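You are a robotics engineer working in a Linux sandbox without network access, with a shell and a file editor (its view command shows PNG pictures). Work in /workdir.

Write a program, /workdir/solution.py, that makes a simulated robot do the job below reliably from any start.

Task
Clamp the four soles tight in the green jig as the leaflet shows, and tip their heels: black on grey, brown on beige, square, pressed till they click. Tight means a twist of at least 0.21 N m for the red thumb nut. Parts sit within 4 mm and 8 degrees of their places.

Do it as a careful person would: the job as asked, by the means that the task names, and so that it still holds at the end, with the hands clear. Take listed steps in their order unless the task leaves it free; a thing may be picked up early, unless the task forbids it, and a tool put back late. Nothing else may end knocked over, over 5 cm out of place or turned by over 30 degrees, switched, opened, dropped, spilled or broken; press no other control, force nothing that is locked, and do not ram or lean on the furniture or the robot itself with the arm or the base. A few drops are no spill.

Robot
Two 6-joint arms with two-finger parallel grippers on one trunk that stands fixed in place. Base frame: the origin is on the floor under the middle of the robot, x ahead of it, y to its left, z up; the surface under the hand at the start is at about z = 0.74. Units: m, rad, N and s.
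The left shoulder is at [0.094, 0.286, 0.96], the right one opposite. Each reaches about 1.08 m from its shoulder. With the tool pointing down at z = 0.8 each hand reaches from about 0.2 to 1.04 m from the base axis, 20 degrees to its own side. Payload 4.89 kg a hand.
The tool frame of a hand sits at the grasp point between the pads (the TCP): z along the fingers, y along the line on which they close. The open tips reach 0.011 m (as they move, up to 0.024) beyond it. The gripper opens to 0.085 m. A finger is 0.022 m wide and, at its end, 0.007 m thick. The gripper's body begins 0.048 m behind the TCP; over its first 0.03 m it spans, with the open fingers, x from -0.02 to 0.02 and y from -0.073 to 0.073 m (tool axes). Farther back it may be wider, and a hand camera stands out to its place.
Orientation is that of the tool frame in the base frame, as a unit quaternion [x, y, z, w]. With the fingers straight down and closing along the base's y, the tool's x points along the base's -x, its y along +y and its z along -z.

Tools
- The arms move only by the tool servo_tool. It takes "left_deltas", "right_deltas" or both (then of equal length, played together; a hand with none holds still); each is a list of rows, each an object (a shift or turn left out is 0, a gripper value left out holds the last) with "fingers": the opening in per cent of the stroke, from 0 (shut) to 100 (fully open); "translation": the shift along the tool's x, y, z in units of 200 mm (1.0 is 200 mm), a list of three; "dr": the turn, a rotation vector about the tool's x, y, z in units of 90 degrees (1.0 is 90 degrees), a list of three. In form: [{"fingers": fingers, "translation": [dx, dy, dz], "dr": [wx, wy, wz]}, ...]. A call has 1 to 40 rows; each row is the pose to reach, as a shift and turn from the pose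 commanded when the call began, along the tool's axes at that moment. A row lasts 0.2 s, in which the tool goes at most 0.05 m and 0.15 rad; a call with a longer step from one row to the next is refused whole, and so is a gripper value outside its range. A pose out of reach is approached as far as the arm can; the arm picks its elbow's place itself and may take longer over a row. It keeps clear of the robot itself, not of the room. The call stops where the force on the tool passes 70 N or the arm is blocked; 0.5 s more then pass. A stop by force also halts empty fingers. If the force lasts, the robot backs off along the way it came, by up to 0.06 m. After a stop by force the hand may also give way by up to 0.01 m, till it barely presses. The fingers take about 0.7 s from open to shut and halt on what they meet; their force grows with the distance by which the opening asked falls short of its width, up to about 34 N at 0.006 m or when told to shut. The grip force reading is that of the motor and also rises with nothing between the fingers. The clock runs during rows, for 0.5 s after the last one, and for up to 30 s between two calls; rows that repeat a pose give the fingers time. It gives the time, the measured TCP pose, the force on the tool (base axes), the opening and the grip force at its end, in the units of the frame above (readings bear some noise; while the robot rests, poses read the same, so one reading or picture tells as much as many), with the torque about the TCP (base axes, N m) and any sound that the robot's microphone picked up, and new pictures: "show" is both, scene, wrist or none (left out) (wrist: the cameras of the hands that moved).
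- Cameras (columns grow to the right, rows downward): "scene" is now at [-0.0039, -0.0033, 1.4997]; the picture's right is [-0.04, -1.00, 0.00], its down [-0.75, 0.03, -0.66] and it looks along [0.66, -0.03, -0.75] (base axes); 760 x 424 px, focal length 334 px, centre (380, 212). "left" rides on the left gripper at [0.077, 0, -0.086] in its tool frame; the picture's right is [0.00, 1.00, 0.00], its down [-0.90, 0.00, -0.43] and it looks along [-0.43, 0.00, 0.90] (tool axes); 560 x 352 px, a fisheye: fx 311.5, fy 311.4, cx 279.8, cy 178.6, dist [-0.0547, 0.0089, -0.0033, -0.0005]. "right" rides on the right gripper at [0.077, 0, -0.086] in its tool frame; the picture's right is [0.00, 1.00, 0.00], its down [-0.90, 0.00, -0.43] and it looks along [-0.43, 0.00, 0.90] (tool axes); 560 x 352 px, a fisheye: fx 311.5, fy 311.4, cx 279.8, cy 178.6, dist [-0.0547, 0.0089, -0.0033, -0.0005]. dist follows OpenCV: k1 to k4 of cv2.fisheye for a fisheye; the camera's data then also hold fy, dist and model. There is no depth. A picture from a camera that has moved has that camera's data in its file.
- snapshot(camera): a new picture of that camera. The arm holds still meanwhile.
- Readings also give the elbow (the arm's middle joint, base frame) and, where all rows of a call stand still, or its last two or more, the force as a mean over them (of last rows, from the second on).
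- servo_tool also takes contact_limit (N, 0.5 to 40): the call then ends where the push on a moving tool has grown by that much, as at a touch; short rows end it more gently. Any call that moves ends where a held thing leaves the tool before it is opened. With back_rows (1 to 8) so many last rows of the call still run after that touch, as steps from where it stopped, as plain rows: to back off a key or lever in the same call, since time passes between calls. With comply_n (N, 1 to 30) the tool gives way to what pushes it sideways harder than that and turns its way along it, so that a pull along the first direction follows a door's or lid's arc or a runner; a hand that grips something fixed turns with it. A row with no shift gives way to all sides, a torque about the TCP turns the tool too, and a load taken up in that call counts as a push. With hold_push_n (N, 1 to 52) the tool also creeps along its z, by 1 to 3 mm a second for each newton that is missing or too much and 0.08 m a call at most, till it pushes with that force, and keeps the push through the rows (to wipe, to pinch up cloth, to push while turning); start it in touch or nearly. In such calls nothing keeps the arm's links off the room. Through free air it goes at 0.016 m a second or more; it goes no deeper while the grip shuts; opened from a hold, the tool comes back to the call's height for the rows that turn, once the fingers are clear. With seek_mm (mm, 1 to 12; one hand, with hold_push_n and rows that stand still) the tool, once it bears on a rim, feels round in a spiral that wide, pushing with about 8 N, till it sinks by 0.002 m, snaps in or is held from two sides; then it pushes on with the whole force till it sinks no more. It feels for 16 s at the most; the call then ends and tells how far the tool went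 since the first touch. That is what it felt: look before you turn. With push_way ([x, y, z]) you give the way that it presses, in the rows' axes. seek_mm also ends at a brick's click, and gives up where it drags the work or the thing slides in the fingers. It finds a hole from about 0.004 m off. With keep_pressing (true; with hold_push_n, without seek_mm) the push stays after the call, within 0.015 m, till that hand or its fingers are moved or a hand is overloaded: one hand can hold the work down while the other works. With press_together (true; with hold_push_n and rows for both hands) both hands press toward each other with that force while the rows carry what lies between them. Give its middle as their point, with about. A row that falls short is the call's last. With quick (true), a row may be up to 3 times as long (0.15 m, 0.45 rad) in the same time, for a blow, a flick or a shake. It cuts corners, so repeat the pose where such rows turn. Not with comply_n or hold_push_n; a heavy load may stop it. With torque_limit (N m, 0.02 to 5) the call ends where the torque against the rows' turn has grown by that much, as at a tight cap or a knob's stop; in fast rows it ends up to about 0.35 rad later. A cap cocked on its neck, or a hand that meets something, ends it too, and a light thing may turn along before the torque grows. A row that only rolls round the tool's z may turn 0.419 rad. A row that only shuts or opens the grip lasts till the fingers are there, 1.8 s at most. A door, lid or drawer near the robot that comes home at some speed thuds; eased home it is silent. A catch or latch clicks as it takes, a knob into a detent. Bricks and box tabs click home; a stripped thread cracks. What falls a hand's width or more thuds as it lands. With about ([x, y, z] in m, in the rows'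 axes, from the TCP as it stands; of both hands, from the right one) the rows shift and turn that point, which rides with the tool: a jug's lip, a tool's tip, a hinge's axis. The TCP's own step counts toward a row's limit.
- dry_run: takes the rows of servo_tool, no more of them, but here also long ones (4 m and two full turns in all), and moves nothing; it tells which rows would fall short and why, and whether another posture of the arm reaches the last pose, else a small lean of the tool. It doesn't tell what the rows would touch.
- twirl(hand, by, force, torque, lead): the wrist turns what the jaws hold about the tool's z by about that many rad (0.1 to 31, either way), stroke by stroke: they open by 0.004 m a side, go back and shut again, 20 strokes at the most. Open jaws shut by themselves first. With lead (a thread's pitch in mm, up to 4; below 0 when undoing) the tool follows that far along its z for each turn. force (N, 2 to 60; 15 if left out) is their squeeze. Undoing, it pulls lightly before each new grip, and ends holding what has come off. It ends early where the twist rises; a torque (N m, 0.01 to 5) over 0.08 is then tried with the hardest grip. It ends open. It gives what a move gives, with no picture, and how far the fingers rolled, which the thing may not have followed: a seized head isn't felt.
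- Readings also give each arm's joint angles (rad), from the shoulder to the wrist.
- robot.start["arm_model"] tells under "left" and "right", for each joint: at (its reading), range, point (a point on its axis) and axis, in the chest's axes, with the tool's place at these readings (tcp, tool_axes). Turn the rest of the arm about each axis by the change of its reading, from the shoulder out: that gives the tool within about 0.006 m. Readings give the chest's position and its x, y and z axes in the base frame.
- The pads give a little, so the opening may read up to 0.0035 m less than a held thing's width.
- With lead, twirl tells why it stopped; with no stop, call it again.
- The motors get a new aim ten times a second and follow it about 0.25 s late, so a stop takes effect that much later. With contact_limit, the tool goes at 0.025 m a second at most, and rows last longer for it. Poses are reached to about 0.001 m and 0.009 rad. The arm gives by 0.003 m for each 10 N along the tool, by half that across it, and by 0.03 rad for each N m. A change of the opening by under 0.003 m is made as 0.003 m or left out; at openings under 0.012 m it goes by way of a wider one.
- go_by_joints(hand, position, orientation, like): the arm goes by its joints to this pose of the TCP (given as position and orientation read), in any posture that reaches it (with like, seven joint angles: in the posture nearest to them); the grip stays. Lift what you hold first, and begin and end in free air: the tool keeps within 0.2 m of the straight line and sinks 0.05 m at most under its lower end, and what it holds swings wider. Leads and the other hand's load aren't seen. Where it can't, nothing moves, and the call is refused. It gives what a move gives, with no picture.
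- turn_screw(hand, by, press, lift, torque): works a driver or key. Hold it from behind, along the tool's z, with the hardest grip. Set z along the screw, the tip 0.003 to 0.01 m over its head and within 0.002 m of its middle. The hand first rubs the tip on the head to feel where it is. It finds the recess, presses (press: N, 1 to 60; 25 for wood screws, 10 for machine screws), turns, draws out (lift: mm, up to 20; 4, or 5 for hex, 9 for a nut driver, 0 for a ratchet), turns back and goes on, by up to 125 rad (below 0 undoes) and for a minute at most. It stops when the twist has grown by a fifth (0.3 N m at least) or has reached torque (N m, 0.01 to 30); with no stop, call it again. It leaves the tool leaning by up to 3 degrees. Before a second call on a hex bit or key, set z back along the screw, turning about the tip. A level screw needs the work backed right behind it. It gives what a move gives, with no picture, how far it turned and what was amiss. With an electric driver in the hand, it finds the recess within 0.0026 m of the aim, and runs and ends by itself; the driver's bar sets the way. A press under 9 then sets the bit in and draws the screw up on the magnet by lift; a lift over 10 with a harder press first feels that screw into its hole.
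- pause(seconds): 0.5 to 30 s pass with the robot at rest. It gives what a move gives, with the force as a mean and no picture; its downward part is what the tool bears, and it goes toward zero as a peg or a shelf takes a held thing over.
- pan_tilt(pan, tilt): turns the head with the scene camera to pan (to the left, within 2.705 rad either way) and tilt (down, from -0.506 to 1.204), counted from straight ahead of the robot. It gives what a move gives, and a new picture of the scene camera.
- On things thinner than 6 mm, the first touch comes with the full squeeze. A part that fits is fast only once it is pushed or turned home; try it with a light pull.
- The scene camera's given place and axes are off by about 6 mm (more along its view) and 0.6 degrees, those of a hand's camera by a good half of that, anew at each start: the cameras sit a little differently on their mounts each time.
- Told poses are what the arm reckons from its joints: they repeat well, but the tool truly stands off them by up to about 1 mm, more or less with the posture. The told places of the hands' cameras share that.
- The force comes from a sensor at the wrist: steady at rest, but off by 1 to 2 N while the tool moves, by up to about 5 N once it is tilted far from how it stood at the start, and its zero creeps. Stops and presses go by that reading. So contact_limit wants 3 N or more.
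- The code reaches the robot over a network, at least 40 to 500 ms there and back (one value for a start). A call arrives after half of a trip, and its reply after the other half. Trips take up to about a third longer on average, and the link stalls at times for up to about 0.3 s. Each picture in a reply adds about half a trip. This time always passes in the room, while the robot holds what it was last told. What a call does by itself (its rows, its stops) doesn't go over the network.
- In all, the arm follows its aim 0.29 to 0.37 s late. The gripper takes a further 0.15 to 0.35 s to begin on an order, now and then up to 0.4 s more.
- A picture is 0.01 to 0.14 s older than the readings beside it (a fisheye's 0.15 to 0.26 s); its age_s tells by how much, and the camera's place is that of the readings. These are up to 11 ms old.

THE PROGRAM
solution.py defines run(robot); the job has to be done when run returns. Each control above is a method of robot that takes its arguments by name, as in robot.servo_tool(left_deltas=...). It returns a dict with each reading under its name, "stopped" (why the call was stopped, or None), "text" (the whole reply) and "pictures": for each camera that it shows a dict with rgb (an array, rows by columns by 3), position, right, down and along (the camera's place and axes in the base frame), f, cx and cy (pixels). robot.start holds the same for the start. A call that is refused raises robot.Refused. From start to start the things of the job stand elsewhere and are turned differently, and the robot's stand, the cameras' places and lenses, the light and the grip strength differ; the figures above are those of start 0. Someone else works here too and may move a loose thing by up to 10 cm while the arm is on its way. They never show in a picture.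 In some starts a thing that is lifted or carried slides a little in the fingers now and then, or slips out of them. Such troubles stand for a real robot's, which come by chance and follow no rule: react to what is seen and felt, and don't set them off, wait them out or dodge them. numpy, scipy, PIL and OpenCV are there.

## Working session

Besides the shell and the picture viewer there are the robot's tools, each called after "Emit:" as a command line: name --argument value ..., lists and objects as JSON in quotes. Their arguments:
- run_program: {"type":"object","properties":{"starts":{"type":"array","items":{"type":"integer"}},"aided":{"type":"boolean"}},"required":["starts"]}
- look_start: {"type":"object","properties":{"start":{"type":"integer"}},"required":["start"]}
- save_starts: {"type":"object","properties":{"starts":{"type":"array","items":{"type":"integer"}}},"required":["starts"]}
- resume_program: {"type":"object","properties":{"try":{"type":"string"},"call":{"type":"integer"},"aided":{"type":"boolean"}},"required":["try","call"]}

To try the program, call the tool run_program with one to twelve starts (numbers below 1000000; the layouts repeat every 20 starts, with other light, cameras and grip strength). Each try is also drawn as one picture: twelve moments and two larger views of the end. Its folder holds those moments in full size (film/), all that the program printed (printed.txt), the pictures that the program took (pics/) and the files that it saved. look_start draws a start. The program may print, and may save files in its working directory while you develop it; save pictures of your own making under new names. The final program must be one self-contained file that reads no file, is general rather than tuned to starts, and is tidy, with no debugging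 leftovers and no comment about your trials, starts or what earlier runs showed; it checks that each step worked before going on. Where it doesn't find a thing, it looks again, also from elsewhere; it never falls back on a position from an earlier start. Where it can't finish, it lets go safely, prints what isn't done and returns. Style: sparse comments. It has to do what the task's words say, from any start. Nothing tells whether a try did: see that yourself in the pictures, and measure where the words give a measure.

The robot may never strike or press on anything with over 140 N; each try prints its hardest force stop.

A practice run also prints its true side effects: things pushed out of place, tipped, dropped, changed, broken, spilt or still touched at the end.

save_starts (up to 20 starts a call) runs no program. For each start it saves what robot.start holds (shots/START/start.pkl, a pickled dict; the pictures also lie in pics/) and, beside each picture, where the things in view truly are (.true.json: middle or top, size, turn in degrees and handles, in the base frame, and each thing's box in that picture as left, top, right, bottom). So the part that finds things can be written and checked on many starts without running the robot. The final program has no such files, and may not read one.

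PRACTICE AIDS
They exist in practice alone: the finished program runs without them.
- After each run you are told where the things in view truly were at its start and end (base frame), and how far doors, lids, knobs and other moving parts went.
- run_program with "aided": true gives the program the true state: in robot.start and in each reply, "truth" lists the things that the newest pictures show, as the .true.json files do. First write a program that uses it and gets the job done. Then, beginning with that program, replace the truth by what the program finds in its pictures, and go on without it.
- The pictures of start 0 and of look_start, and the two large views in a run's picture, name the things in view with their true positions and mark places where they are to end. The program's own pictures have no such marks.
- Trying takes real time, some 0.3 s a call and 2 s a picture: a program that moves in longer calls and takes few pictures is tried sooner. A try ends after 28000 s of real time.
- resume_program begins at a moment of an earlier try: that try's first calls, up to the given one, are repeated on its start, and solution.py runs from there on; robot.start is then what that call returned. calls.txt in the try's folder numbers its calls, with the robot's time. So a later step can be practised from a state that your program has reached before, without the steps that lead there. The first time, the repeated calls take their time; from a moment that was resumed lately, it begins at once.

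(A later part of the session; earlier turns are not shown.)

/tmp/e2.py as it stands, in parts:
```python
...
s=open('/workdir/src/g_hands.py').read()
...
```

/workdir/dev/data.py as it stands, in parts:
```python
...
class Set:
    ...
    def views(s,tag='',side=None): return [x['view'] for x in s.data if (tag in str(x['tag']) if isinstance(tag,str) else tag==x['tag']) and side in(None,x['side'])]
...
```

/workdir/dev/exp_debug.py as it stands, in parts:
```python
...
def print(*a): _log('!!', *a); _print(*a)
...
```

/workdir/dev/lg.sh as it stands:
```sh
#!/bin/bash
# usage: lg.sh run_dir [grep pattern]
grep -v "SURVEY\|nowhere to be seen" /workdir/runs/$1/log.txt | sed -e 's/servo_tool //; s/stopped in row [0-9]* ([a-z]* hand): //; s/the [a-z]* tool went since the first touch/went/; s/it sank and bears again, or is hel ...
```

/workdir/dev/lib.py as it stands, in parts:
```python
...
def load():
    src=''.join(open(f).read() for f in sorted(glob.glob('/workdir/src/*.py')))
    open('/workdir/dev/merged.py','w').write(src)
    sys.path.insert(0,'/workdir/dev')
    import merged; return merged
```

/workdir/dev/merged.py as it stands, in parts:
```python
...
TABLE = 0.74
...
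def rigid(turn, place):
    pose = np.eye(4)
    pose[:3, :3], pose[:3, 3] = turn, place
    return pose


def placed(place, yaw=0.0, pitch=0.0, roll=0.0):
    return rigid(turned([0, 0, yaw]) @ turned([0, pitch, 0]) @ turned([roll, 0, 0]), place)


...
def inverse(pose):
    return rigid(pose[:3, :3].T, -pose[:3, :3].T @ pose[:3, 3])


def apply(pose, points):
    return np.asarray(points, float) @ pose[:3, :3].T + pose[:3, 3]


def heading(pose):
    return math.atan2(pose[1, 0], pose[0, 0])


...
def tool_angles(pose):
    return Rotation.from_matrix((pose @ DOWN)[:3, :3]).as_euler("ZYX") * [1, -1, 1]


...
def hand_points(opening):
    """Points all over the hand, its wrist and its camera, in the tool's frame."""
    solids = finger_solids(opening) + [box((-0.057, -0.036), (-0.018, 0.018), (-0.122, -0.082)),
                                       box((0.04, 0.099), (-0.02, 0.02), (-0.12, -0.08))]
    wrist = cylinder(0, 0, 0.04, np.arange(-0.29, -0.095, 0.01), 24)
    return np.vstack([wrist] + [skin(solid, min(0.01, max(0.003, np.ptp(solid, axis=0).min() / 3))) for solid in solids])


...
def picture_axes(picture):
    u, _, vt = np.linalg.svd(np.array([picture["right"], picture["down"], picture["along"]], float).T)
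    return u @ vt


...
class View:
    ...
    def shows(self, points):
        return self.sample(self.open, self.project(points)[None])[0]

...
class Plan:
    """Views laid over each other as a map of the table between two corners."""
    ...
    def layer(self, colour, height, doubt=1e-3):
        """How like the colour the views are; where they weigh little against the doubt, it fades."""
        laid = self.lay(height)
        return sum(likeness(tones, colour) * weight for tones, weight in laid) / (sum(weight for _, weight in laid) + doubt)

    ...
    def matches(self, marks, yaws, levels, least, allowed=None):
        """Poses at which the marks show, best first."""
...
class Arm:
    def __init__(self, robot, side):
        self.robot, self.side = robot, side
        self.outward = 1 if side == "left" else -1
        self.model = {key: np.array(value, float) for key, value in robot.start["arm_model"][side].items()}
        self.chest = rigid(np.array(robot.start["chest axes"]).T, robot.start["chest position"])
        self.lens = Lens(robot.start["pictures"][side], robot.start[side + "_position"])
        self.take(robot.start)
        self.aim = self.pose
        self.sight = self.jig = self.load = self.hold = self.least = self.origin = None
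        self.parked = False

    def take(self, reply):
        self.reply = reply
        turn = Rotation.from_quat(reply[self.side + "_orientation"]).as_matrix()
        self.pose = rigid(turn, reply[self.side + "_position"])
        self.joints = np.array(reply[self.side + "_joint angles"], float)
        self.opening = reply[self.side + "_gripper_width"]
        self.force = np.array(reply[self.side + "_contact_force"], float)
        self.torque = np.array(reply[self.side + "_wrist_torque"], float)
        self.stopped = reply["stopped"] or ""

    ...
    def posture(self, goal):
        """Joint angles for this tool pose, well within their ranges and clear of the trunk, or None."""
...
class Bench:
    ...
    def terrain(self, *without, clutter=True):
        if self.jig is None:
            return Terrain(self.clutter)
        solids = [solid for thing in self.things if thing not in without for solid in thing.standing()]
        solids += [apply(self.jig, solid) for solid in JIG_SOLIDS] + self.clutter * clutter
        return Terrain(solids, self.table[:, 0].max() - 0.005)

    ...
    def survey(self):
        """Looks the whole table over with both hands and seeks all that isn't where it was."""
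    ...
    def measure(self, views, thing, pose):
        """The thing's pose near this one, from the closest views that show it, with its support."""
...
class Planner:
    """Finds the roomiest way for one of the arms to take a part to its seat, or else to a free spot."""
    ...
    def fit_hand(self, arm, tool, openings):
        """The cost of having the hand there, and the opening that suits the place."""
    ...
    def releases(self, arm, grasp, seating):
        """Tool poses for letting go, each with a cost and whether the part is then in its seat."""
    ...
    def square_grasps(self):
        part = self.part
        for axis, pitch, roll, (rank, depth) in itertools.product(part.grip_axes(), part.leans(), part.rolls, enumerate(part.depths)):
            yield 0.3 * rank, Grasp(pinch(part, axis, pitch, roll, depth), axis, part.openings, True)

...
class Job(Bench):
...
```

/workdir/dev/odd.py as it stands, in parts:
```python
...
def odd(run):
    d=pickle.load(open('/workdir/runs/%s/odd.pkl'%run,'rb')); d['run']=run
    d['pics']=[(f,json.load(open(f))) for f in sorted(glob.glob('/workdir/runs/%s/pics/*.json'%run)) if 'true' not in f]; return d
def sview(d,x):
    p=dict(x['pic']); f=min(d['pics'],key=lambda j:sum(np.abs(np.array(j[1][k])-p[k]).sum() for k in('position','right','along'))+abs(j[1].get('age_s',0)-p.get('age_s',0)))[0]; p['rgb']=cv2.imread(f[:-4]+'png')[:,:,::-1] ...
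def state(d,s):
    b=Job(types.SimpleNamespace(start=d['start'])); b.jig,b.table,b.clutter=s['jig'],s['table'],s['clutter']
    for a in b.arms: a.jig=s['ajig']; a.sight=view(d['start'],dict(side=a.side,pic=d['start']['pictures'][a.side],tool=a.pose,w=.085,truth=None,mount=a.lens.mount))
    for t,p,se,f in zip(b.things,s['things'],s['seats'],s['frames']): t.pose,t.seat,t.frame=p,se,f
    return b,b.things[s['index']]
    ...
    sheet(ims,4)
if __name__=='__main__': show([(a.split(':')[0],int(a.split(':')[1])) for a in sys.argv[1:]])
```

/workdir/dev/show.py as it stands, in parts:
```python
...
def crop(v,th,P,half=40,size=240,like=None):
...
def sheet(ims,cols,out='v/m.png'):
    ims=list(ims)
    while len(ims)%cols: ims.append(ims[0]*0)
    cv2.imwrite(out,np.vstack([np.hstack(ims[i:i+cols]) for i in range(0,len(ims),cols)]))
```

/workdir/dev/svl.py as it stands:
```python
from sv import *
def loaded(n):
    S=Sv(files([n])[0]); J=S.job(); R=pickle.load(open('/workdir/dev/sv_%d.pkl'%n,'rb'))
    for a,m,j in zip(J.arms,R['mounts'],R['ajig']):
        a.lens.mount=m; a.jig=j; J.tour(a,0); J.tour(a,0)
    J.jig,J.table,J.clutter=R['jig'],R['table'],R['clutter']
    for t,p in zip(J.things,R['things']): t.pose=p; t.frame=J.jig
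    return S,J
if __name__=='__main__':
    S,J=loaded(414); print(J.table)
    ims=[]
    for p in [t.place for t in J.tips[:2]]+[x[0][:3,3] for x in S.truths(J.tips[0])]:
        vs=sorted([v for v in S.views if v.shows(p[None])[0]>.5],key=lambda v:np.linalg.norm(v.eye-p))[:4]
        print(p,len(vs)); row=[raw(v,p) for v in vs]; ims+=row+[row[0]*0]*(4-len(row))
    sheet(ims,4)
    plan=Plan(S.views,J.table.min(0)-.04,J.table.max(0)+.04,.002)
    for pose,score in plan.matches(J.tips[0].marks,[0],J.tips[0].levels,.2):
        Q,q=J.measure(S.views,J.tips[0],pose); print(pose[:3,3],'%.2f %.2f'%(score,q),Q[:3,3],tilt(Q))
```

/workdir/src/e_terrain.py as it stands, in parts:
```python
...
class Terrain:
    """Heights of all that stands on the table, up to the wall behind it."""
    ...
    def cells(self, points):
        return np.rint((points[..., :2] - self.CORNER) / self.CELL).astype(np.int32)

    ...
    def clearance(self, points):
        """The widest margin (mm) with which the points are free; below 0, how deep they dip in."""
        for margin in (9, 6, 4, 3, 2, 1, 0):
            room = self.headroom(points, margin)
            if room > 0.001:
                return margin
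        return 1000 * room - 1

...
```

Emit:
run_program --starts '[510,511,512,513,514,515,516,517,518,519]'

```text
start 510: the program ran to its end; ended at 1305 s after 367 calls; force stops 0; side effects: none; picture: runs/033_start510/film.png
truly, at the start (base frame, m): left grey sandal sole middle [0.618, 0.213, 0.763], turned -178.0 degrees; right grey sandal sole middle [0.636, -0.336, 0.763], turned 178.0 degrees; left beige sandal sole middle [0.618, 0.319, 0.763], turned 179.0 degrees; right beige sandal sole middle [0.556, -0.462, 0.763], turned 170.0 degrees; clamp bar middle [0.806, -0.046, 0.747], turned -89.0 degrees; red thumb nut middle [0.65, 0.41, 0.749], turned 24.0 degrees; red thumb nut middle [0.834, 0.276, 0.749], turned -54.0 degrees; black peg tip middle [0.772, -0.215, 0.748], turned 52.0 degrees; black peg tip middle [0.875, -0.389, 0.748], turned 127.0 degrees; brown peg tip middle [0.856, -0.461, 0.748], turned -115.0 degrees; brown peg tip middle [0.814, -0.183, 0.762], turned -178.0 degrees; water coupling middle [0.645, 0.475, 0.772], turned 90.0 degrees; guide pillar middle [0.765, 0.475, 0.792], turned -90.0 degrees; copper sprue bush middle [0.7, 0.475, 0.762], turned -90.0 degrees; drilled holder middle [0.705, 0.475, 0.753], turned -90.0 degrees; seat core middle [0.55, 0.475, 0.748], turned -90.0 degrees
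truly, at the end (base frame, m): left grey sandal sole middle [0.619, 0.095, 0.775], turned 180.0 degrees; right grey sandal sole middle [0.618, -0.003, 0.775], turned -180.0 degrees; left beige sandal sole middle [0.618, -0.096, 0.775], turned -180.0 degrees; right beige sandal sole middle [0.619, -0.194, 0.775], turned -180.0 degrees; clamp bar middle [0.658, -0.049, 0.773], turned -90.0 degrees; red thumb nut middle [0.658, -0.145, 0.789], turned -28.0 degrees; red thumb nut middle [0.658, 0.045, 0.789], turned -62.0 degrees; black peg tip middle [0.723, -0.001, 0.794], turned 90.0 degrees; black peg tip middle [0.725, 0.093, 0.794], turned 90.0 degrees; brown peg tip middle [0.724, -0.097, 0.794], turned -90.0 degrees; brown peg tip middle [0.724, -0.192, 0.794], turned -179.0 degrees; cavity block middle [0.55, 0.552, 0.766], turned -90.0 degrees; brass thumb nut middle [0.53, 0.64, 0.749], turned 90.0 degrees; core pin middle [0.53, 0.715, 0.758], turned -90.0 degrees; seat core middle [0.55, 0.475, 0.748], turned -90.0 degrees; cavity block middle [0.65, 0.552, 0.766], turned 90.0 degrees
The soles are clamped and the heels are tipped.

start 511: the program ran to its end; ended at 1577 s after 399 calls; force stops 0; side effects: none; picture: runs/033_start511/film.png
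truly, at the start (base frame, m): left grey sandal sole middle [0.701, 0.365, 0.763], turned -179.0 degrees; right grey sandal sole middle [0.696, -0.164, 0.763], turned 179.0 degrees; left beige sandal sole middle [0.74, 0.508, 0.763], turned 1.0 degrees; right beige sandal sole middle [0.718, -0.268, 0.763], turned -179.0 degrees; clamp bar middle [0.902, 0.132, 0.747], turned -92.0 degrees; red thumb nut middle [0.902, 0.4, 0.749], turned 18.0 degrees; red thumb nut middle [0.899, 0.341, 0.749], turned 84.0 degrees; black peg tip middle [0.91, 0.098, 0.762], turned 8.0 degrees; black peg tip middle [0.987, -0.242, 0.748], turned -3.0 degrees; brown peg tip middle [0.846, 0.061, 0.76], turned -127.0 degrees; brown peg tip middle [0.749, -0.344, 0.748], turned -119.0 degrees; seat core middle [0.65, 0.625, 0.748], turned -90.0 degrees; water coupling middle [0.745, 0.625, 0.772], turned 90.0 degrees; cavity block middle [0.65, 0.702, 0.766], turned -90.0 degrees; copper sprue bush middle [0.8, 0.625, 0.762], turned -90.0 degrees; drilled holder middle [0.805, 0.625, 0.753], turned -90.0 degrees
truly, at the end (base frame, m): left grey sandal sole middle [0.718, 0.243, 0.775], turned 180.0 degrees; right grey sandal sole middle [0.718, 0.146, 0.775], turned 180.0 degrees; left beige sandal sole middle [0.718, 0.054, 0.775], turned -180.0 degrees; right beige sandal sole middle [0.719, -0.044, 0.775], turned -179.0 degrees; clamp bar middle [0.758, 0.1, 0.773], turned -90.0 degrees; red thumb nut middle [0.758, 0.195, 0.789], turned 5.0 degrees; red thumb nut middle [0.758, 0.005, 0.789], turned 54.0 degrees; black peg tip middle [0.823, 0.147, 0.794], turned 0.0 degrees; black peg tip middle [0.823, 0.241, 0.794], turned 0.0 degrees; brown peg tip middle [0.824, 0.053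, 0.794], turned 180.0 degrees; brown peg tip middle [0.825, -0.042, 0.794], turned -89.0 degrees; seat core middle [0.65, 0.625, 0.748], turned -90.0 degrees; cavity block middle [0.65, 0.702, 0.766], turned -90.0 degrees; brass thumb nut middle [0.63, 0.79, 0.749], turned 90.0 degrees; water coupling middle [0.745, 0.625, 0.772], turned 90.0 degrees; cavity block middle [0.75, 0.702, 0.766], turned 90.0 degrees
Trying to put the red nut in its place: the red nut wasn't caught.
The soles are clamped and the heels are tipped.

start 512: the program ran to its end; ended at 503 s after 148 calls; force stops 0; side effects: none; picture: runs/033_start512/film.png
truly, at the start (base frame, m): left grey sandal sole middle [0.718, 0.413, 0.763], turned -178.0 degrees; right grey sandal sole middle [0.718, -0.113, 0.763], turned 179.0 degrees; left beige sandal sole middle [0.718, 0.519, 0.763], turned 179.0 degrees; right beige sandal sole middle [0.638, -0.249, 0.763], turned 177.0 degrees; clamp bar middle [0.9, 0.15, 0.747], turned -90.0 degrees; red thumb nut middle [0.964, 0.457, 0.749], turned -153.0 degrees; red thumb nut middle [0.726, 0.599, 0.749], turned 90.0 degrees; black peg tip middle [0.809, 0.071, 0.76], turned -97.0 degrees; black peg tip middle [0.739, 0.161, 0.76], turned -86.0 degrees; brown peg tip middle [0.954, -0.099, 0.748], turned -128.0 degrees; brown peg tip middle [0.669, -0.002, 0.76], turned 158.0 degrees; seat core middle [0.65, 0.675, 0.748], turned -90.0 degrees
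truly, at the end (base frame, m): left grey sandal sole middle [0.718, 0.294, 0.775], turned 180.0 degrees; right grey sandal sole middle [0.718, 0.197, 0.775], turned -180.0 degrees; left beige sandal sole middle [0.719, 0.103, 0.775], turned 180.0 degrees; right beige sandal sole middle [0.638, -0.249, 0.763], turned 177.0 degrees; clamp bar middle [0.9, 0.15, 0.747], turned -90.0 degrees; red thumb nut middle [0.964, 0.457, 0.749], turned -153.0 degrees; red thumb nut middle [0.726, 0.599, 0.749], turned 90.0 degrees; black peg tip middle [0.457, -0.001, 0.749], turned -180.0 degrees; black peg tip middle [0.458, 0.1, 0.749], turned -90.0 degrees; brown peg tip middle [0.954, -0.099, 0.748], turned -128.0 degrees; brown peg tip middle [0.457, -0.099, 0.748], turned 180.0 degrees; seat core middle [0.65, 0.675, 0.748], turned -90.0 degrees; cavity block middle [0.65, 0.752, 0.766], turned -90.0 degrees; water coupling middle [0.745, 0.675, 0.772], turned 90.0 degrees; cavity block middle [0.75, 0.752, 0.766], turned 90.0 degrees
Trying to put the right beige sole in its place: the right beige sole can't be got at.
Trying to put the right beige sole in its place: the right beige sole can't be got at.
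Trying to put the right beige sole in its place: the right beige sole can't be got at.
Trying to put the right beige sole in its place: the right beige sole can't be got at.
Trying to put the right beige sole in its place: the right beige sole can't be got at.
Trying to put the right beige sole in its place: the right beige sole can't be got at.
Trying to put the right beige sole in its place: the right beige sole can't be got at.
Trying to put the right beige sole in its place: the right beige sole can't be got at.
Trying to put the right beige sole in its place: the right beige sole can't be got at.
Trying to put the right beige sole in its place: the right beige sole can't be got at.
Trying to put the right beige sole in its place: the right beige sole can't be got at.
Trying to put the right beige sole in its place: the right beige sole can't be got at.
Not done: put the right beige sole in its place; put the clamp bar in its place; put the red nut in its place; tighten a red nut; set a black tip on the left grey sole; set a black tip on the right grey sole; set a brown tip on the left beige sole; set a brown tip on the right beige sole.

start 513: the program ran to its end; ended at 1608 s after 409 calls; force stops 0; side effects: none; picture: runs/033_start513/film.png
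truly, at the start (base frame, m): left grey sandal sole middle [0.613, 0.339, 0.763], turned 178.0 degrees; right grey sandal sole middle [0.608, -0.207, 0.763], turned 177.0 degrees; left beige sandal sole middle [0.698, 0.463, 0.763], turned 5.0 degrees; right beige sandal sole middle [0.632, -0.351, 0.763], turned -5.0 degrees; clamp bar middle [0.851, 0.032, 0.747], turned -90.0 degrees; red thumb nut middle [0.888, 0.412, 0.749], turned 134.0 degrees; red thumb nut middle [0.884, 0.353, 0.749], turned 95.0 degrees; black peg tip middle [0.831, -0.37, 0.748], turned 59.0 degrees; black peg tip middle [0.84, -0.059, 0.762], turned 136.0 degrees; brown peg tip middle [0.931, -0.196, 0.76], turned -25.0 degrees; brown peg tip middle [0.881, -0.287, 0.748], turned -85.0 degrees; water coupling middle [0.695, 0.575, 0.772], turned 90.0 degrees; seat core middle [0.6, 0.575, 0.748], turned -90.0 degrees; tip holder middle [0.919, -0.268, 0.753], turned -102.0 degrees; copper sprue bush middle [0.75, 0.575, 0.762], turned -90.0 degrees; drilled holder middle [0.755, 0.575, 0.753], turned -90.0 degrees
truly, at the end (base frame, m): left grey sandal sole middle [0.669, 0.194, 0.775], turned -180.0 degrees; right grey sandal sole middle [0.669, 0.096, 0.775], turned -180.0 degrees; left beige sandal sole middle [0.669, 0.004, 0.775], turned -180.0 degrees; right beige sandal sole middle [0.669, -0.093, 0.775], turned 180.0 degrees; clamp bar middle [0.708, 0.049, 0.773], turned -90.0 degrees; red thumb nut middle [0.708, 0.145, 0.789], turned 120.0 degrees; red thumb nut middle [0.708, -0.045, 0.789], turned -158.0 degrees; black peg tip middle [0.775, 0.193, 0.794], turned 90.0 degrees; black peg tip middle [0.775, 0.098, 0.794], turned -180.0 degrees; brown peg tip middle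 [0.774, -0.092, 0.795], turned -90.0 degrees; brown peg tip middle [0.774, 0.003, 0.794], turned -90.0 degrees; cavity block middle [0.6, 0.652, 0.766], turned -90.0 degrees; seat core middle [0.6, 0.575, 0.748], turned -90.0 degrees; brass thumb nut middle [0.58, 0.74, 0.749], turned 90.0 degrees; water coupling middle [0.695, 0.575, 0.772], turned 90.0 degrees; core pin middle [0.58, 0.815, 0.758], turned -90.0 degrees
Trying to put the right beige sole in its place: the fingers met something above the right beige sole.
Trying to put the right beige sole in its place: the right beige sole slipped out.
Trying to put the red nut in its place: the red nut slipped out.
The soles are clamped and the heels are tipped.

start 514: the program ran to its end; ended at 1572 s after 412 calls; force stops 0; side effects: none; picture: runs/033_start514/film.png
truly, at the start (base frame, m): left grey sandal sole middle [0.618, 0.213, 0.763], turned -178.0 degrees; right grey sandal sole middle [0.609, -0.315, 0.763], turned 177.0 degrees; left beige sandal sole middle [0.604, 0.351, 0.763], turned -164.0 degrees; right beige sandal sole middle [0.624, -0.452, 0.763], turned 4.0 degrees; clamp bar middle [0.8, -0.05, 0.747], turned -90.0 degrees; red thumb nut middle [0.87, 0.397, 0.749], turned 43.0 degrees; red thumb nut middle [0.907, 0.225, 0.749], turned 144.0 degrees; black peg tip middle [0.714, -0.148, 0.76], turned -174.0 degrees; black peg tip middle [0.592, -0.199, 0.76], turned -58.0 degrees; brown peg tip middle [0.81, -0.069, 0.762], turned 79.0 degrees; brown peg tip middle [0.858, -0.42, 0.748], turned -126.0 degrees; guide pillar middle [0.765, 0.475, 0.792], turned -90.0 degrees; copper sprue bush middle [0.7, 0.475, 0.762], turned -90.0 degrees; water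 coupling middle [0.645, 0.475, 0.772], turned 90.0 degrees; drilled holder middle [0.705, 0.475, 0.753], turned -90.0 degrees; cavity block middle [0.65, 0.552, 0.766], turned 90.0 degrees
truly, at the end (base frame, m): left grey sandal sole middle [0.618, 0.093, 0.775], turned -180.0 degrees; right grey sandal sole middle [0.618, -0.003, 0.775], turned 180.0 degrees; left beige sandal sole middle [0.618, -0.096, 0.775], turned -180.0 degrees; right beige sandal sole middle [0.619, -0.194, 0.775], turned -180.0 degrees; clamp bar middle [0.658, -0.05, 0.773], turned -90.0 degrees; red thumb nut middle [0.658, 0.045, 0.789], turned 40.0 degrees; red thumb nut middle [0.658, -0.145, 0.789], turned 124.0 degrees; black peg tip middle [0.723, 0.093, 0.794], turned -90.0 degrees; black peg tip middle [0.724, -0.002, 0.795], turned 0.0 degrees; brown peg tip middle [0.725, -0.193, 0.795], turned 90.0 degrees; brown peg tip middle [0.723, -0.097, 0.794], turned -90.0 degrees; cavity block middle [0.55, 0.552, 0.766], turned -90.0 degrees; brass thumb nut middle [0.53, 0.64, 0.749], turned 90.0 degrees; core pin middle [0.53, 0.715, 0.758], turned -90.0 degrees; seat core middle [0.55, 0.475, 0.748], turned -90.0 degrees; cavity block middle [0.65, 0.552, 0.766], turned 90.0 degrees
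Trying to set a black tip on the right grey sole: the black tip slipped out.
Trying to set a brown tip on the right beige sole: the brown tip slipped out.
The soles are clamped and the heels are tipped.

start 515: the program ran to its end; ended at 1552 s after 417 calls; force stops 0; side effects: none; picture: runs/033_start515/film.png
truly, at the start (base frame, m): left grey sandal sole middle [0.591, 0.128, 0.763], turned 173.0 degrees; right grey sandal sole middle [0.609, -0.406, 0.763], turned 178.0 degrees; left beige sandal sole middle [0.566, 0.265, 0.763], turned 1.0 degrees; right beige sandal sole middle [0.553, -0.524, 0.763], turned 177.0 degrees; clamp bar middle [0.797, -0.082, 0.747], turned 95.0 degrees; red thumb nut middle [0.897, 0.16, 0.749], turned 134.0 degrees; red thumb nut middle [0.805, 0.279, 0.749], turned 90.0 degrees; black peg tip middle [0.671, -0.197, 0.76], turned 153.0 degrees; black peg tip middle [0.727, -0.224, 0.76], turned 96.0 degrees; brown peg tip middle [0.901, -0.534, 0.748], turned -34.0 degrees; brown peg tip middle [0.777, -0.283, 0.748], turned 178.0 degrees; tip holder middle [0.805, -0.465, 0.753], turned -90.0 degrees; tipping leaflet middle [0.937, -0.15, 0.873], turned -90.0 degrees; water coupling middle [0.645, 0.375, 0.772], turned 90.0 degrees; seat core middle [0.55, 0.375, 0.748], turned -90.0 degrees; copper sprue bush middle [0.7, 0.375, 0.762], turned -90.0 degrees
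truly, at the end (base frame, m): left grey sandal sole middle [0.618, -0.006, 0.775], turned -180.0 degrees; right grey sandal sole middle [0.618, -0.104, 0.775], turned 180.0 degrees; left beige sandal sole middle [0.618, -0.197, 0.775], turned -180.0 degrees; right beige sandal sole middle [0.619, -0.293, 0.775], turned -180.0 degrees; clamp bar middle [0.658, -0.15, 0.773], turned 90.0 degrees; red thumb nut middle [0.658, -0.245, 0.789], turned 122.0 degrees; red thumb nut middle [0.658, -0.055, 0.789], turned 94.0 degrees; black peg tip middle [0.723, -0.006, 0.794], turned 89.0 degrees; black peg tip middle [0.723, -0.103, 0.794], turned 93.0 degrees; brown peg tip middle [0.723, -0.197, 0.794], turned 0.0 degrees; brown peg tip middle [0.725, -0.292, 0.794], turned -180.0 degrees; core pin middle [0.53, 0.615, 0.758], turned -90.0 degrees; brass thumb nut middle [0.53, 0.54, 0.749], turned 90.0 degrees; cavity block middle [0.55, 0.452, 0.766], turned -90.0 degrees; cavity block middle [0.65, 0.452, 0.766], turned 90.0 degrees; seat core middle [0.55, 0.375, 0.748], turned -90.0 degrees
Trying to move the black tip aside: the black tip slipped out.
Trying to move the black tip aside: the black tip wasn't caught.
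Trying to set a black tip on the right grey sole: the black tip slipped out.
The soles are clamped and the heels are tipped.

start 516: the program ran to its end; ended at 1373 s after 335 calls; force stops 0; side effects: none; picture: runs/033_start516/film.png
truly, at the start (base frame, m): left grey sandal sole middle [0.709, 0.219, 0.763], turned 180.0 degrees; right grey sandal sole middle [0.723, -0.305, 0.763], turned 179.0 degrees; left beige sandal sole middle [0.725, 0.349, 0.763], turned 6.0 degrees; right beige sandal sole middle [0.722, -0.422, 0.763], turned -174.0 degrees; clamp bar middle [0.9, -0.032, 0.747], turned -89.0 degrees; red thumb nut middle [1.004, 0.27, 0.749], turned -75.0 degrees; red thumb nut middle [0.967, 0.209, 0.749], turned 154.0 degrees; black peg tip middle [0.959, -0.476, 0.748], turned 153.0 degrees; black peg tip middle [0.914, -0.409, 0.76], turned -147.0 degrees; brown peg tip middle [0.893, -0.507, 0.748], turned 64.0 degrees; brown peg tip middle [0.853, -0.107, 0.76], turned 130.0 degrees; seat core middle [0.65, 0.475, 0.748], turned -90.0 degrees; water coupling middle [0.745, 0.475, 0.772], turned 90.0 degrees; cavity block middle [0.65, 0.552, 0.766], turned -90.0 degrees; copper sprue bush middle [0.8, 0.475, 0.762], turned -90.0 degrees; drilled holder middle [0.805, 0.475, 0.753], turned -90.0 degrees
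truly, at the end (base frame, m): left grey sandal sole middle [0.719, 0.094, 0.775], turned -180.0 degrees; right grey sandal sole middle [0.718, -0.004, 0.775], turned 180.0 degrees; left beige sandal sole middle [0.718, -0.096, 0.775], turned -180.0 degrees; right beige sandal sole middle [0.719, -0.194, 0.775], turned -179.0 degrees; clamp bar middle [0.757, -0.05, 0.773], turned -90.0 degrees; red thumb nut middle [0.758, 0.045, 0.789], turned -84.0 degrees; red thumb nut middle [0.758, -0.145, 0.789], turned 135.0 degrees; black peg tip middle [0.825, 0.093, 0.794], turned -180.0 degrees; black peg tip middle [0.823, -0.003, 0.794], turned -90.0 degrees; brown peg tip middle [0.823, -0.097, 0.794], turned -180.0 degrees; brass thumb nut middle [0.63, 0.64, 0.749], turned 90.0 degrees; cavity block middle [0.65, 0.552, 0.766], turned -90.0 degrees; core pin middle [0.63, 0.715, 0.758], turned -90.0 degrees; seat core middle [0.65, 0.475, 0.748], turned -90.0 degrees; cavity block middle [0.75, 0.552, 0.766], turned 90.0 degrees; water coupling middle [0.745, 0.475, 0.772], turned 90.0 degrees
Trying to put the red nut in its place: the fingers met something above the red nut.
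The soles are clamped and the heels are tipped.

start 517: the program ran to its end; ended at 1380 s after 360 calls; force stops 0; side effects: none; picture: runs/033_start517/film.png
truly, at the start (base frame, m): left grey sandal sole middle [0.62, 0.319, 0.763], turned 179.0 degrees; right grey sandal sole middle [0.606, -0.212, 0.763], turned 179.0 degrees; left beige sandal sole middle [0.575, 0.447, 0.763], turned 176.0 degrees; right beige sandal sole middle [0.557, -0.347, 0.763], turned 179.0 degrees; clamp bar middle [0.801, 0.074, 0.747], turned -87.0 degrees; red thumb nut middle [0.782, 0.396, 0.749], turned 11.0 degrees; red thumb nut middle [0.893, 0.466, 0.749], turned -102.0 degrees; black peg tip middle [0.861, -0.394, 0.748], turned -47.0 degrees; black peg tip middle [0.854, -0.289, 0.748], turned 4.0 degrees; brown peg tip middle [0.81, -0.037, 0.762], turned -19.0 degrees; brown peg tip middle [0.599, 0.015, 0.76], turned 132.0 degrees; water coupling middle [0.645, 0.575, 0.772], turned 90.0 degrees; seat core middle [0.55, 0.575, 0.748], turned -90.0 degrees; copper sprue bush middle [0.7, 0.575, 0.762], turned -90.0 degrees; guide pillar middle [0.765, 0.575, 0.792], turned -90.0 degrees; drilled holder middle [0.705, 0.575, 0.753], turned -90.0 degrees
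truly, at the end (base frame, m): left grey sandal sole middle [0.619, 0.194, 0.775], turned 180.0 degrees; right grey sandal sole middle [0.618, 0.096, 0.775], turned -180.0 degrees; left beige sandal sole middle [0.618, 0.003, 0.775], turned 180.0 degrees; right beige sandal sole middle [0.619, -0.094, 0.775], turned -180.0 degrees; clamp bar middle [0.657, 0.05, 0.773], turned -90.0 degrees; red thumb nut middle [0.658, 0.145, 0.789], turned -13.0 degrees; red thumb nut middle [0.658, -0.045, 0.789], turned -128.0 degrees; black peg tip middle [0.724, 0.193, 0.794], turned -90.0 degrees; black peg tip middle [0.724, 0.098, 0.794], turned 0.0 degrees; brown peg tip middle [0.725, -0.093, 0.794], turned 0.0 degrees; brown peg tip middle [0.723, 0.001, 0.794], turned 90.0 degrees; cavity block middle [0.55, 0.652, 0.766], turned -90.0 degrees; seat core middle [0.55, 0.575, 0.748], turned -90.0 degrees; brass thumb nut middle [0.53, 0.74, 0.749], turned 90.0 degrees; water coupling middle [0.645, 0.575, 0.772], turned 90.0 degrees; cavity block middle [0.65, 0.652, 0.766], turned 90.0 degrees
Trying to put the left grey sole in its place: the left grey sole slipped out.
The soles are clamped and the heels are tipped.

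start 518: the program ran to its end; ended at 1342 s after 352 calls; force stops 0; side effects: none; picture: runs/033_start518/film.png
truly, at the start (base frame, m): left grey sandal sole middle [0.594, 0.214, 0.763], turned -178.0 degrees; right grey sandal sole middle [0.618, -0.313, 0.763], turned 179.0 degrees; left beige sandal sole middle [0.514, 0.369, 0.763], turned -3.0 degrees; right beige sandal sole middle [0.507, -0.442, 0.763], turned 3.0 degrees; clamp bar middle [0.801, -0.037, 0.747], turned -91.0 degrees; red thumb nut middle [0.911, 0.211, 0.749], turned -138.0 degrees; red thumb nut middle [0.766, 0.28, 0.749], turned 25.0 degrees; black peg tip middle [0.717, -0.137, 0.76], turned 93.0 degrees; black peg tip middle [0.665, -0.121, 0.76], turned -12.0 degrees; brown peg tip middle [0.869, -0.403, 0.748], turned -34.0 degrees; brown peg tip middle [0.815, -0.244, 0.748], turned -46.0 degrees; seat core middle [0.55, 0.475, 0.748], turned -90.0 degrees; water coupling middle [0.645, 0.475, 0.772], turned 90.0 degrees; cavity block middle [0.55, 0.552, 0.766], turned -90.0 degrees; copper sprue bush middle [0.7, 0.475, 0.762], turned -90.0 degrees; drilled holder middle [0.705, 0.475, 0.753], turned -90.0 degrees
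truly, at the end (base frame, m): left grey sandal sole middle [0.618, 0.094, 0.775], turned -180.0 degrees; right grey sandal sole middle [0.619, -0.005, 0.775], turned -180.0 degrees; left beige sandal sole middle [0.619, -0.097, 0.775], turned 180.0 degrees; right beige sandal sole middle [0.619, -0.194, 0.775], turned -179.0 degrees; clamp bar middle [0.658, -0.051, 0.773], turned -90.0 degrees; red thumb nut middle [0.658, -0.145, 0.789], turned -166.0 degrees; red thumb nut middle [0.658, 0.045, 0.789], turned 31.0 degrees; black peg tip middle [0.723, 0.093, 0.794], turned -180.0 degrees; black peg tip middle [0.725, -0.003, 0.794], turned -90.0 degrees; brown peg tip middle [0.724, -0.098, 0.794], turned 0.0 degrees; brown peg tip middle [0.725, -0.192, 0.794], turned -90.0 degrees; cavity block middle [0.55, 0.552, 0.766], turned -90.0 degrees; brass thumb nut middle [0.53, 0.64, 0.749], turned 90.0 degrees; core pin middle [0.53, 0.715, 0.758], turned -90.0 degrees; seat core middle [0.55, 0.475, 0.748], turned -90.0 degrees; cavity block middle [0.65, 0.552, 0.766], turned 90.0 degrees
The soles are clamped and the heels are tipped.

start 519: the program ran to its end; ended at 1442 s after 375 calls; force stops 0; side effects: none; picture: runs/033_start519/film.png
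truly, at the start (base frame, m): left grey sandal sole middle [0.668, 0.213, 0.763], turned -178.0 degrees; right grey sandal sole middle [0.633, -0.314, 0.763], turned 179.0 degrees; left beige sandal sole middle [0.578, 0.355, 0.763], turned -178.0 degrees; right beige sandal sole middle [0.583, -0.442, 0.763], turned -172.0 degrees; clamp bar middle [0.845, -0.008, 0.747], turned -92.0 degrees; red thumb nut middle [0.76, 0.353, 0.749], turned 29.0 degrees; red thumb nut middle [0.898, 0.248, 0.749], turned 128.0 degrees; black peg tip middle [0.732, -0.046, 0.76], turned -151.0 degrees; black peg tip middle [0.811, -0.496, 0.76], turned -62.0 degrees; brown peg tip middle [0.807, -0.341, 0.748], turned -147.0 degrees; brown peg tip middle [0.78, -0.147, 0.76], turned 60.0 degrees; tip holder middle [0.808, -0.426, 0.753], turned -97.0 degrees; water coupling middle [0.695, 0.475, 0.772], turned 90.0 degrees; copper sprue bush middle [0.75, 0.475, 0.762], turned -90.0 degrees; seat core middle [0.6, 0.475, 0.748], turned -90.0 degrees; guide pillar middle [0.815, 0.475, 0.792], turned -90.0 degrees
truly, at the end (base frame, m): left grey sandal sole middle [0.668, 0.094, 0.775], turned -180.0 degrees; right grey sandal sole middle [0.668, -0.004, 0.775], turned 180.0 degrees; left beige sandal sole middle [0.668, -0.096, 0.775], turned -180.0 degrees; right beige sandal sole middle [0.668, -0.193, 0.775], turned -180.0 degrees; clamp bar middle [0.707, -0.05, 0.773], turned -90.0 degrees; red thumb nut middle [0.708, 0.045, 0.789], turned 3.0 degrees; red thumb nut middle [0.708, -0.145, 0.789], turned 115.0 degrees; black peg tip middle [0.773, 0.094, 0.794], turned 180.0 degrees; black peg tip middle [0.774, -0.003, 0.794], turned 0.0 degrees; brown peg tip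 middle [0.773, -0.192, 0.794], turned -90.0 degrees; brown peg tip middle [0.773, -0.096, 0.794], turned 90.0 degrees; brass thumb nut middle [0.58, 0.64, 0.749], turned 90.0 degrees; cavity block middle [0.6, 0.552, 0.766], turned -90.0 degrees; core pin middle [0.58, 0.715, 0.758], turned -90.0 degrees; seat core middle [0.6, 0.475, 0.748], turned -90.0 degrees; cavity block middle [0.7, 0.552, 0.766], turned 90.0 degrees
Trying to put the left grey sole in its place: the fingers met something above the left grey sole.
The soles are clamped and the heels are tipped.
```

```bash
cd /workdir/dev && export OMP_NUM_THREADS=1 OPENBLAS_NUM_THREADS=1 && cat > t.py <<'EOF'
from odd import *
np.set_printoptions(precision=3)
d=odd('033_start512'); s=d['shots'][-1]; b,th=state(d,s); th.pose=s['pose']
P=Planner(b,th); print(th.pose[:3,3],P.spots, b.table)
for cost,g in P.square_grasps():
    if abs(tool_angles(g.tool)[1])>.2 or cost>0: continue
    for arm in b.arms:
        f=P.fit_hand(arm,g.tool,g.openings)
        print(arm.side,tool_angles(g.tool),f,[(P.fit_hand(arm,r,th.partings),P.terrain.clearance(apply(r,hand_points(.06))),arm.posture(r) is not None,r[:3,3]) for c,r,se in P.releases(arm,g,True)] if f[1] else '')
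T=b.terrain().grown[0]
im=cv2.applyColorMap(np.uint8(np.clip((T-TABLE)/.13,0,1)**.5*255),cv2.COLORMAP_TURBO)[::-1,::-1][250:1200,100:1500]
cv2.imwrite('/workdir/v/m.png',cv2.resize(im,None,fx=.7,fy=.7))
EOF
python3 t.py
```

```text
[ 0.638 -0.248  0.739] [] [[ 0.329 -0.326]
 [ 0.329  0.846]
 [ 1.121  0.846]
 [ 1.121 -0.326]]
left [-0.057  0.     0.002] (inf, None) 
right [-0.057  0.     0.002] (inf, None) 
left [-0.057  0.15   0.002] (inf, None) 
right [-0.057  0.15   0.002] (inf, None) 
left [-0.056 -0.15   0.002] (inf, None) 
right [-0.056 -0.15   0.002] (inf, None) 
left [ 3.085  0.    -0.002] (inf, None) 
right [ 3.085  0.    -0.002] (inf, None) 
left [ 3.085  0.15  -0.002] (inf, None) 
right [ 3.085  0.15  -0.002] (inf, None) 
left [ 3.085 -0.15  -0.002] (inf, None) 
right [ 3.085 -0.15  -0.002] (inf, None) 
```

View /workdir/v/m.png

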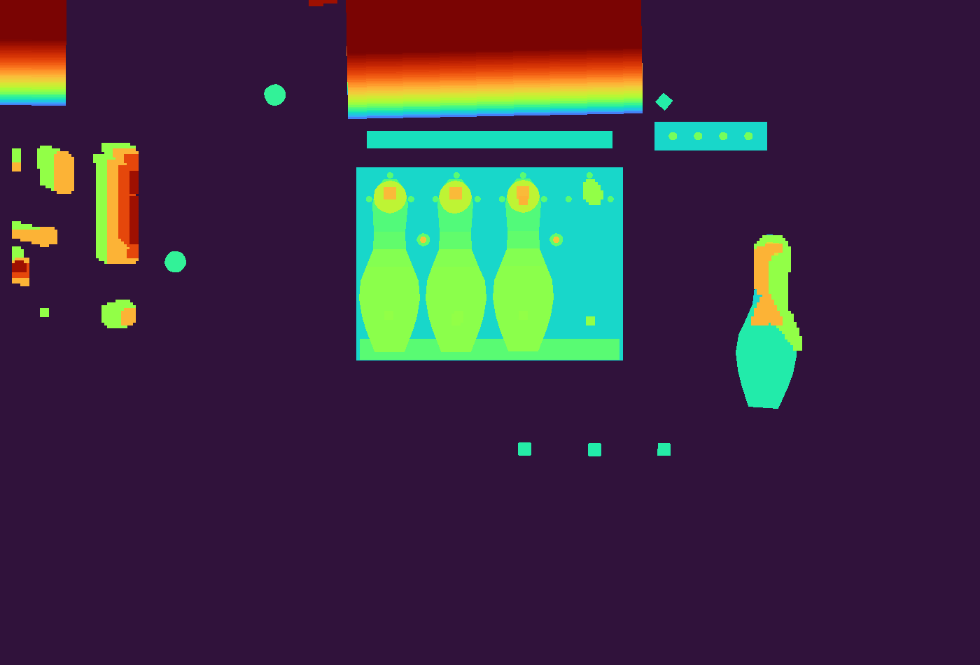

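```bash
cd /workdir && grep "SURVEY" runs/033_start512/log.txt | cut -c1-900; dev/lg.sh 033_start512 | grep -i "right beige" | head -8; cd dev; cat > t.py <<'EOF'
from svl import *
ims=[]
for f in sorted(glob.glob('/workdir/runs/03[03]_start5*/map1.pkl')):
    d=pickle.load(open(f,'rb'))
    J=Job(types.SimpleNamespace(start=pickle.load(open(f.replace('map1','odd'),'rb'))['start']))
    J.jig,J.table,J.clutter=d['jig'],d['table'],[]
    for t,(n,p) in zip(J.things,d['things']): t.pose=p
    T=J.terrain().grown[0]; C=Terrain(d['clutter']).grown[0]
    im=np.repeat(np.uint8(np.clip((T-TABLE)/.06,0,1)**.5*200)[...,None],3,2)
    col=cv2.applyColorMap(np.uint8(np.clip((C-TABLE)/.13,0,1)*255),cv2.COLORMAP_TURBO)
    im[C>TABLE+.001]=col[C>TABLE+.001]
    x,y=Terrain([]).cells(J.jig[:3,3])
    im=np.ascontiguousarray(im[x-250:x+380,y-490:y+700][::-1,::-1]); im=cv2.resize(im,None,fx=.27,fy=.27,interpolation=cv2.INTER_AREA)
    cv2.putText(im,f.split('start')[1][:3]+' '+','.join(n[:9] for n,p in d['things'] if p is None),(5,165),0,.45,(255,255,255)); im[:,-1]=255; im[-1]=255
    ims.append(cv2.resize(im,(321,170)))
cv2.imwrite('/workdir/v/m.png',np.vstack([np.hstack(ims[i:i+4]) for i in range(0,20,4)]))
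EOF
python3 t.py
```

```text
[22 86s] SURVEY jig [0.7571 0.1498] [('leaflet', [0.934, 0.142, 0.74]), ('other leaflet', [0.95, 0.966, 0.74]), ('tip holder', [0.905, -0.166, 0.74]), ('left grey sole', [0.718, 0.411, 0.74]), ('right grey sole', [0.719, -0.114, 0.743]), ('left beige sole', [0.718, 0.517, 0.74]), ('right beige sole', [0.501, -0.262, 0.738]), ('clamp bar', [0.9, 0.15, 0.747]), ('red nut', [0.964, 0.457, 0.752]), ('red nut', [0.725, 0.599, 0.752]), ('black tip', [0.809, 0.071, 0.765]), ('black tip', [0.739, 0.161, 0.766]), ('brown tip', [0.669, -0.003, 0.766]), ('brown tip', [0.954, -0.099, 0.754])]
[116 365s] PUT right beige sole [0.5009 -0.2619 0.7381] cpu 71
[120 386s] saw right beige sole q0.49 [0.5009 -0.262 0.7371] yaw -165 tilt 2.2 moved 1.0 
[120 386s] SEEK right beige sole [0.5009 -0.2619 0.7381]
[125 413s] saw right beige sole q0.95 [0.6383 -0.2478 0.7399] yaw -3 tilt 0.4 moved 0.5 
[125 413s] !! Trying to put the right beige sole in its place: the right beige sole can't be got at.
[125 413s] PUT right beige sole [0.6383 -0.2478 0.7399] cpu 76
[127 426s] saw right beige sole q0.98 [0.6383 -0.2478 0.7403] yaw -3 tilt 0.4 moved 0.4 
[127 426s] !! Trying to put the right beige sole in its place: the right beige sole can't be got at.
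```

View /workdir/v/m.png

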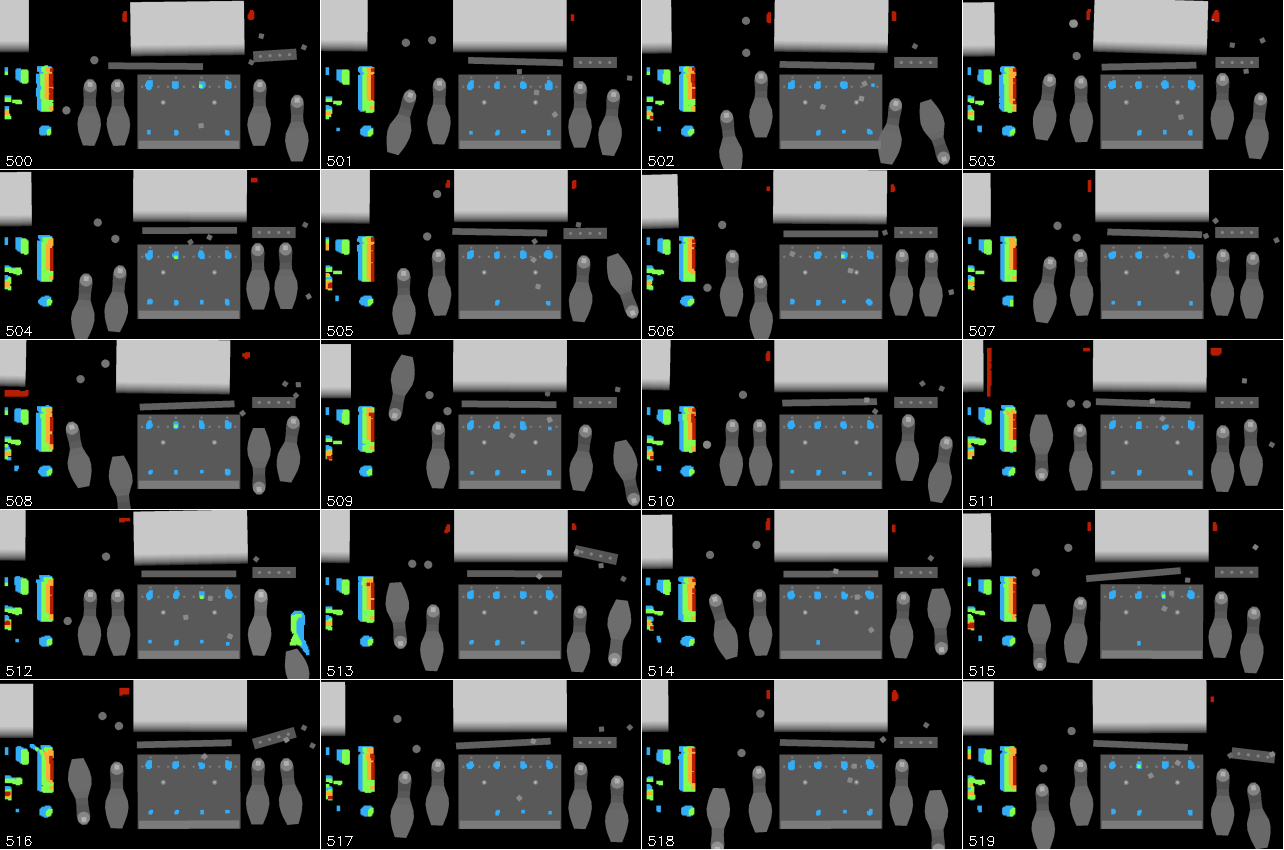

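```bash
cd /workdir/dev && export OMP_NUM_THREADS=1 OPENBLAS_NUM_THREADS=1 && ls ../runs/033_start512/pics | head -50 | tr '\n' ' '; sed -n 30,80p sv.py; cat show.py | head -40; cat > rs.py <<'EOF'
# replays the first survey of a run from its pictures
from odd import *
def replay(run, survey=True):
    d=odd(run); st=d['start']; pics=[]
    for f,j in d['pics']:
        if int(f.split('/')[-1][:3])>0: pics.append((f.split('_')[-1][:-5],dict({k:np.array(v) if isinstance(v,list) and k!='dist' else v for k,v in j.items()},file=f)))
        if len(pics)>30: break
    def load(p): return dict(p,rgb=cv2.imread(p['file'][:-4]+'png')[:,:,::-1].copy())
    J=Job(types.SimpleNamespace(start=st,pan_tilt=lambda **k:dict(pictures=dict(scene=load(pics.pop(0)[1])))))
    J.park=lambda arm:None; J.views=[]
    def look_from(arm,goal):
        side,p=pics.pop(0); assert side==arm.side,(side,p['file'])
        s0=st['pictures'][side]; T0=rigid(Rotation.from_quat(st[side+'_orientation']).as_matrix(),st[side+'_position'])
        tool=rigid(picture_axes(p),p['position'])@inverse(rigid(picture_axes(s0),s0['position']))@T0
        arm.sight=View(load(p),arm.lens,tool,.085); J.views.append(arm.sight); return arm.sight
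    J.look_from=look_from
    if survey: J.survey()
    return d,J
if __name__=='__main__':
    d,J=replay('033_start512'); print([(t.name,t.place) for t in J.soles])
    th=J.soles[3]; plan=Plan(J.views,J.table.min(0)-.04,J.table.max(0)+.04,.004)
    for pose,score in plan.matches(th.marks,th.yaws,th.levels,.05)[:6]:
        Q,q=J.measure(J.views,th,pose); print(pose[:3,3],'%.0f %.2f %.2f'%(np.degrees(heading(pose)),score,q),Q[:3,3],np.degrees(heading(Q)))
    T=placed([.6383,-.2478,.74],np.radians(-3)); print(J.measure(J.views,th,T))
    vs=sorted([v for v in J.views if v.shows(T[None,:3,3])[0]>.5],key=lambda v:np.linalg.norm(v.eye-T[:3,3]))[:4]
    L=[cv2.resize(np.repeat(np.uint8(255*plan.layer(c,.76,20))[::-1,::-1,None],3,2),(330,330)) for c in('beige','yellow')]
    sheet([crop(v,th,T,170,330) for v in vs]+L,3)
EOF
python3 rs.py
```

```text
000_left.json 000_left.png 000_right.json 000_right.png 000_scene.json 000_scene.png 004_scene.json 004_scene.png 005_left.json 005_left.png 007_left.json 007_left.png 008_left.json 008_left.png 010_left.json 010_left.png 011_left.json 011_left.png 013_left.json 013_left.png 014_left.json 014_left.png 016_left.json 016_left.png 017_left.json 017_left.png 020_right.json 020_right.png 022_right.json 022_right.png 023_right.json 023_right.png 025_right.json 025_right.png 026_right.json 026_right.png 028_right.json 028_right.png 029_right.json 029_right.png 031_right.json 031_right.png 032_right.json 032_right.png 036_left.json 036_left.png 037_left.json 037_left.png 053_left.json 053_left.png             arm.sight=vs[0]; s.views+=vs; return vs
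        J.tour=tour; J.travel=lambda *a,**k:None
        return J
def files(ns=None):
    fs=sorted(glob.glob('/workdir/runs/*/survey.pkl'))
    return [f for f in fs if not ns or int(f.split('start')[1].split('/')[0]) in ns]
def report(S,J):
    out=[]
    for t in J.things:
        if t is J.other_leaflet: continue
        T=S.truths(t)
        if t.pose is None: out.append('%s MISSING %s'%(t.name,[x[0][:3,3].round(3).tolist() for x in T])); continue
        if not T: continue
        P,tl=min(T,key=lambda x:np.linalg.norm(x[0][:3,3]-t.place)); d=np.linalg.norm(P[:3,3]-t.place)
        if d>(.006 if isinstance(t,Leaflet) else .004) or abs(np.degrees(tilt(t.pose))-tl)>15: out.append('%s at %s (jig %s) off %.1f mm tilt %.0f (true %.0f)'%(t.name,t.place.round(3),(t.place-J.jig[:3,3])[:2].round(2),d*1000,np.degrees(tilt(t.pose)),tl))
    return out
def one(f):
    cv2.setNumThreads(1)
    S=Sv(f); J=S.job(); t=time.process_time(); J.survey(); dt=time.process_time()-t
    pickle.dump(dict(jig=J.jig,table=J.table,clutter=J.clutter,things=[t.pose for t in J.things],ajig=[a.jig for a in J.arms],mounts=[a.lens.mount for a in J.arms]),open('/workdir/dev/sv_%d.pkl'%S.n,'wb'))
    return '%d %.0fs '%(S.n,dt)+'\n      '.join(report(S,J))
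if __name__=='__main__':
    import multiprocessing as mp
    with mp.Pool(2) as p:
        for r in p.imap(one,files(list(map(int,sys.argv[1:])))): print(r,flush=True)
from data import *
def crop(v,th,P,half=40,size=240,like=None):
    c=v.project(middles(th,P).mean(0)); k=size/(2*half)
    src=v.rgb[:,:,::-1] if like is None else np.repeat(likeness(v.tones,like)[...,None],3,2)*255
    A=np.array([[k,0,size/2-k*c[0]],[0,k,size/2-k*c[1]]])
    im=cv2.warpAffine(np.ascontiguousarray(src),A,(size,size),flags=cv2.INTER_CUBIC).clip(0,255).astype(np.uint8)
    for solid,col in th.parts_at(P):
        pts,px,nr=outline(v,P,solid)
        for p in px: cv2.circle(im,tuple(np.rint(A@np.r_[p,1]).astype(int)),1,(0,0,255),-1)
        e=Edges(v,P,solid,col,2)
        if len(e.points):
            for p in v.project(apply(P,e.points))-e.misses(P)[:,None]*e.normals: cv2.circle(im,tuple(np.rint(A@np.r_[p,1]).astype(int)),1,(0,255,0),-1)
    return im
def sheet(ims,cols,out='v/m.png'):
    ims=list(ims)
    while len(ims)%cols: ims.append(ims[0]*0)
    cv2.imwrite(out,np.vstack([np.hstack(ims[i:i+cols]) for i in range(0,len(ims),cols)]))
[('left grey sole', array([0.72, 0.41, 0.74])), ('right grey sole', array([ 0.72, -0.11,  0.74])), ('left beige sole', array([0.72, 0.52, 0.74])), ('right beige sole', array([ 0.5 , -0.26,  0.74]))]
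[ 0.64 -0.26  0.74] -16 0.37 0.47 [ 0.64 -0.26  0.75] -10.741032667181205
[ 0.53 -0.2   0.74] 140 0.23 0.42 [ 0.52 -0.2   0.73] 136.8329731217221
[ 0.51 -0.25  0.74] -176 0.22 0.57 [ 0.5  -0.26  0.74] -165.2042395063448
[0.82 0.22 0.74] -88 0.08 0.00 [0.82 0.22 0.74] -87.99999999999999
[0.82 0.13 0.74] -88 0.07 0.05 [0.83 0.12 0.75] -81.8441769180885
[0.81 0.27 0.74] 92 0.07 0.00 [0.81 0.27 0.74] 92.0
(array([[ 1.  ,  0.06, -0.  ,  0.64],
       [-0.06,  1.  ,  0.  , -0.25],
       [ 0.  , -0.  ,  1.  ,  0.74],
       [ 0.  ,  0.  ,  0.  ,  1.  ]]), np.float64(0.9110395249687724))
```

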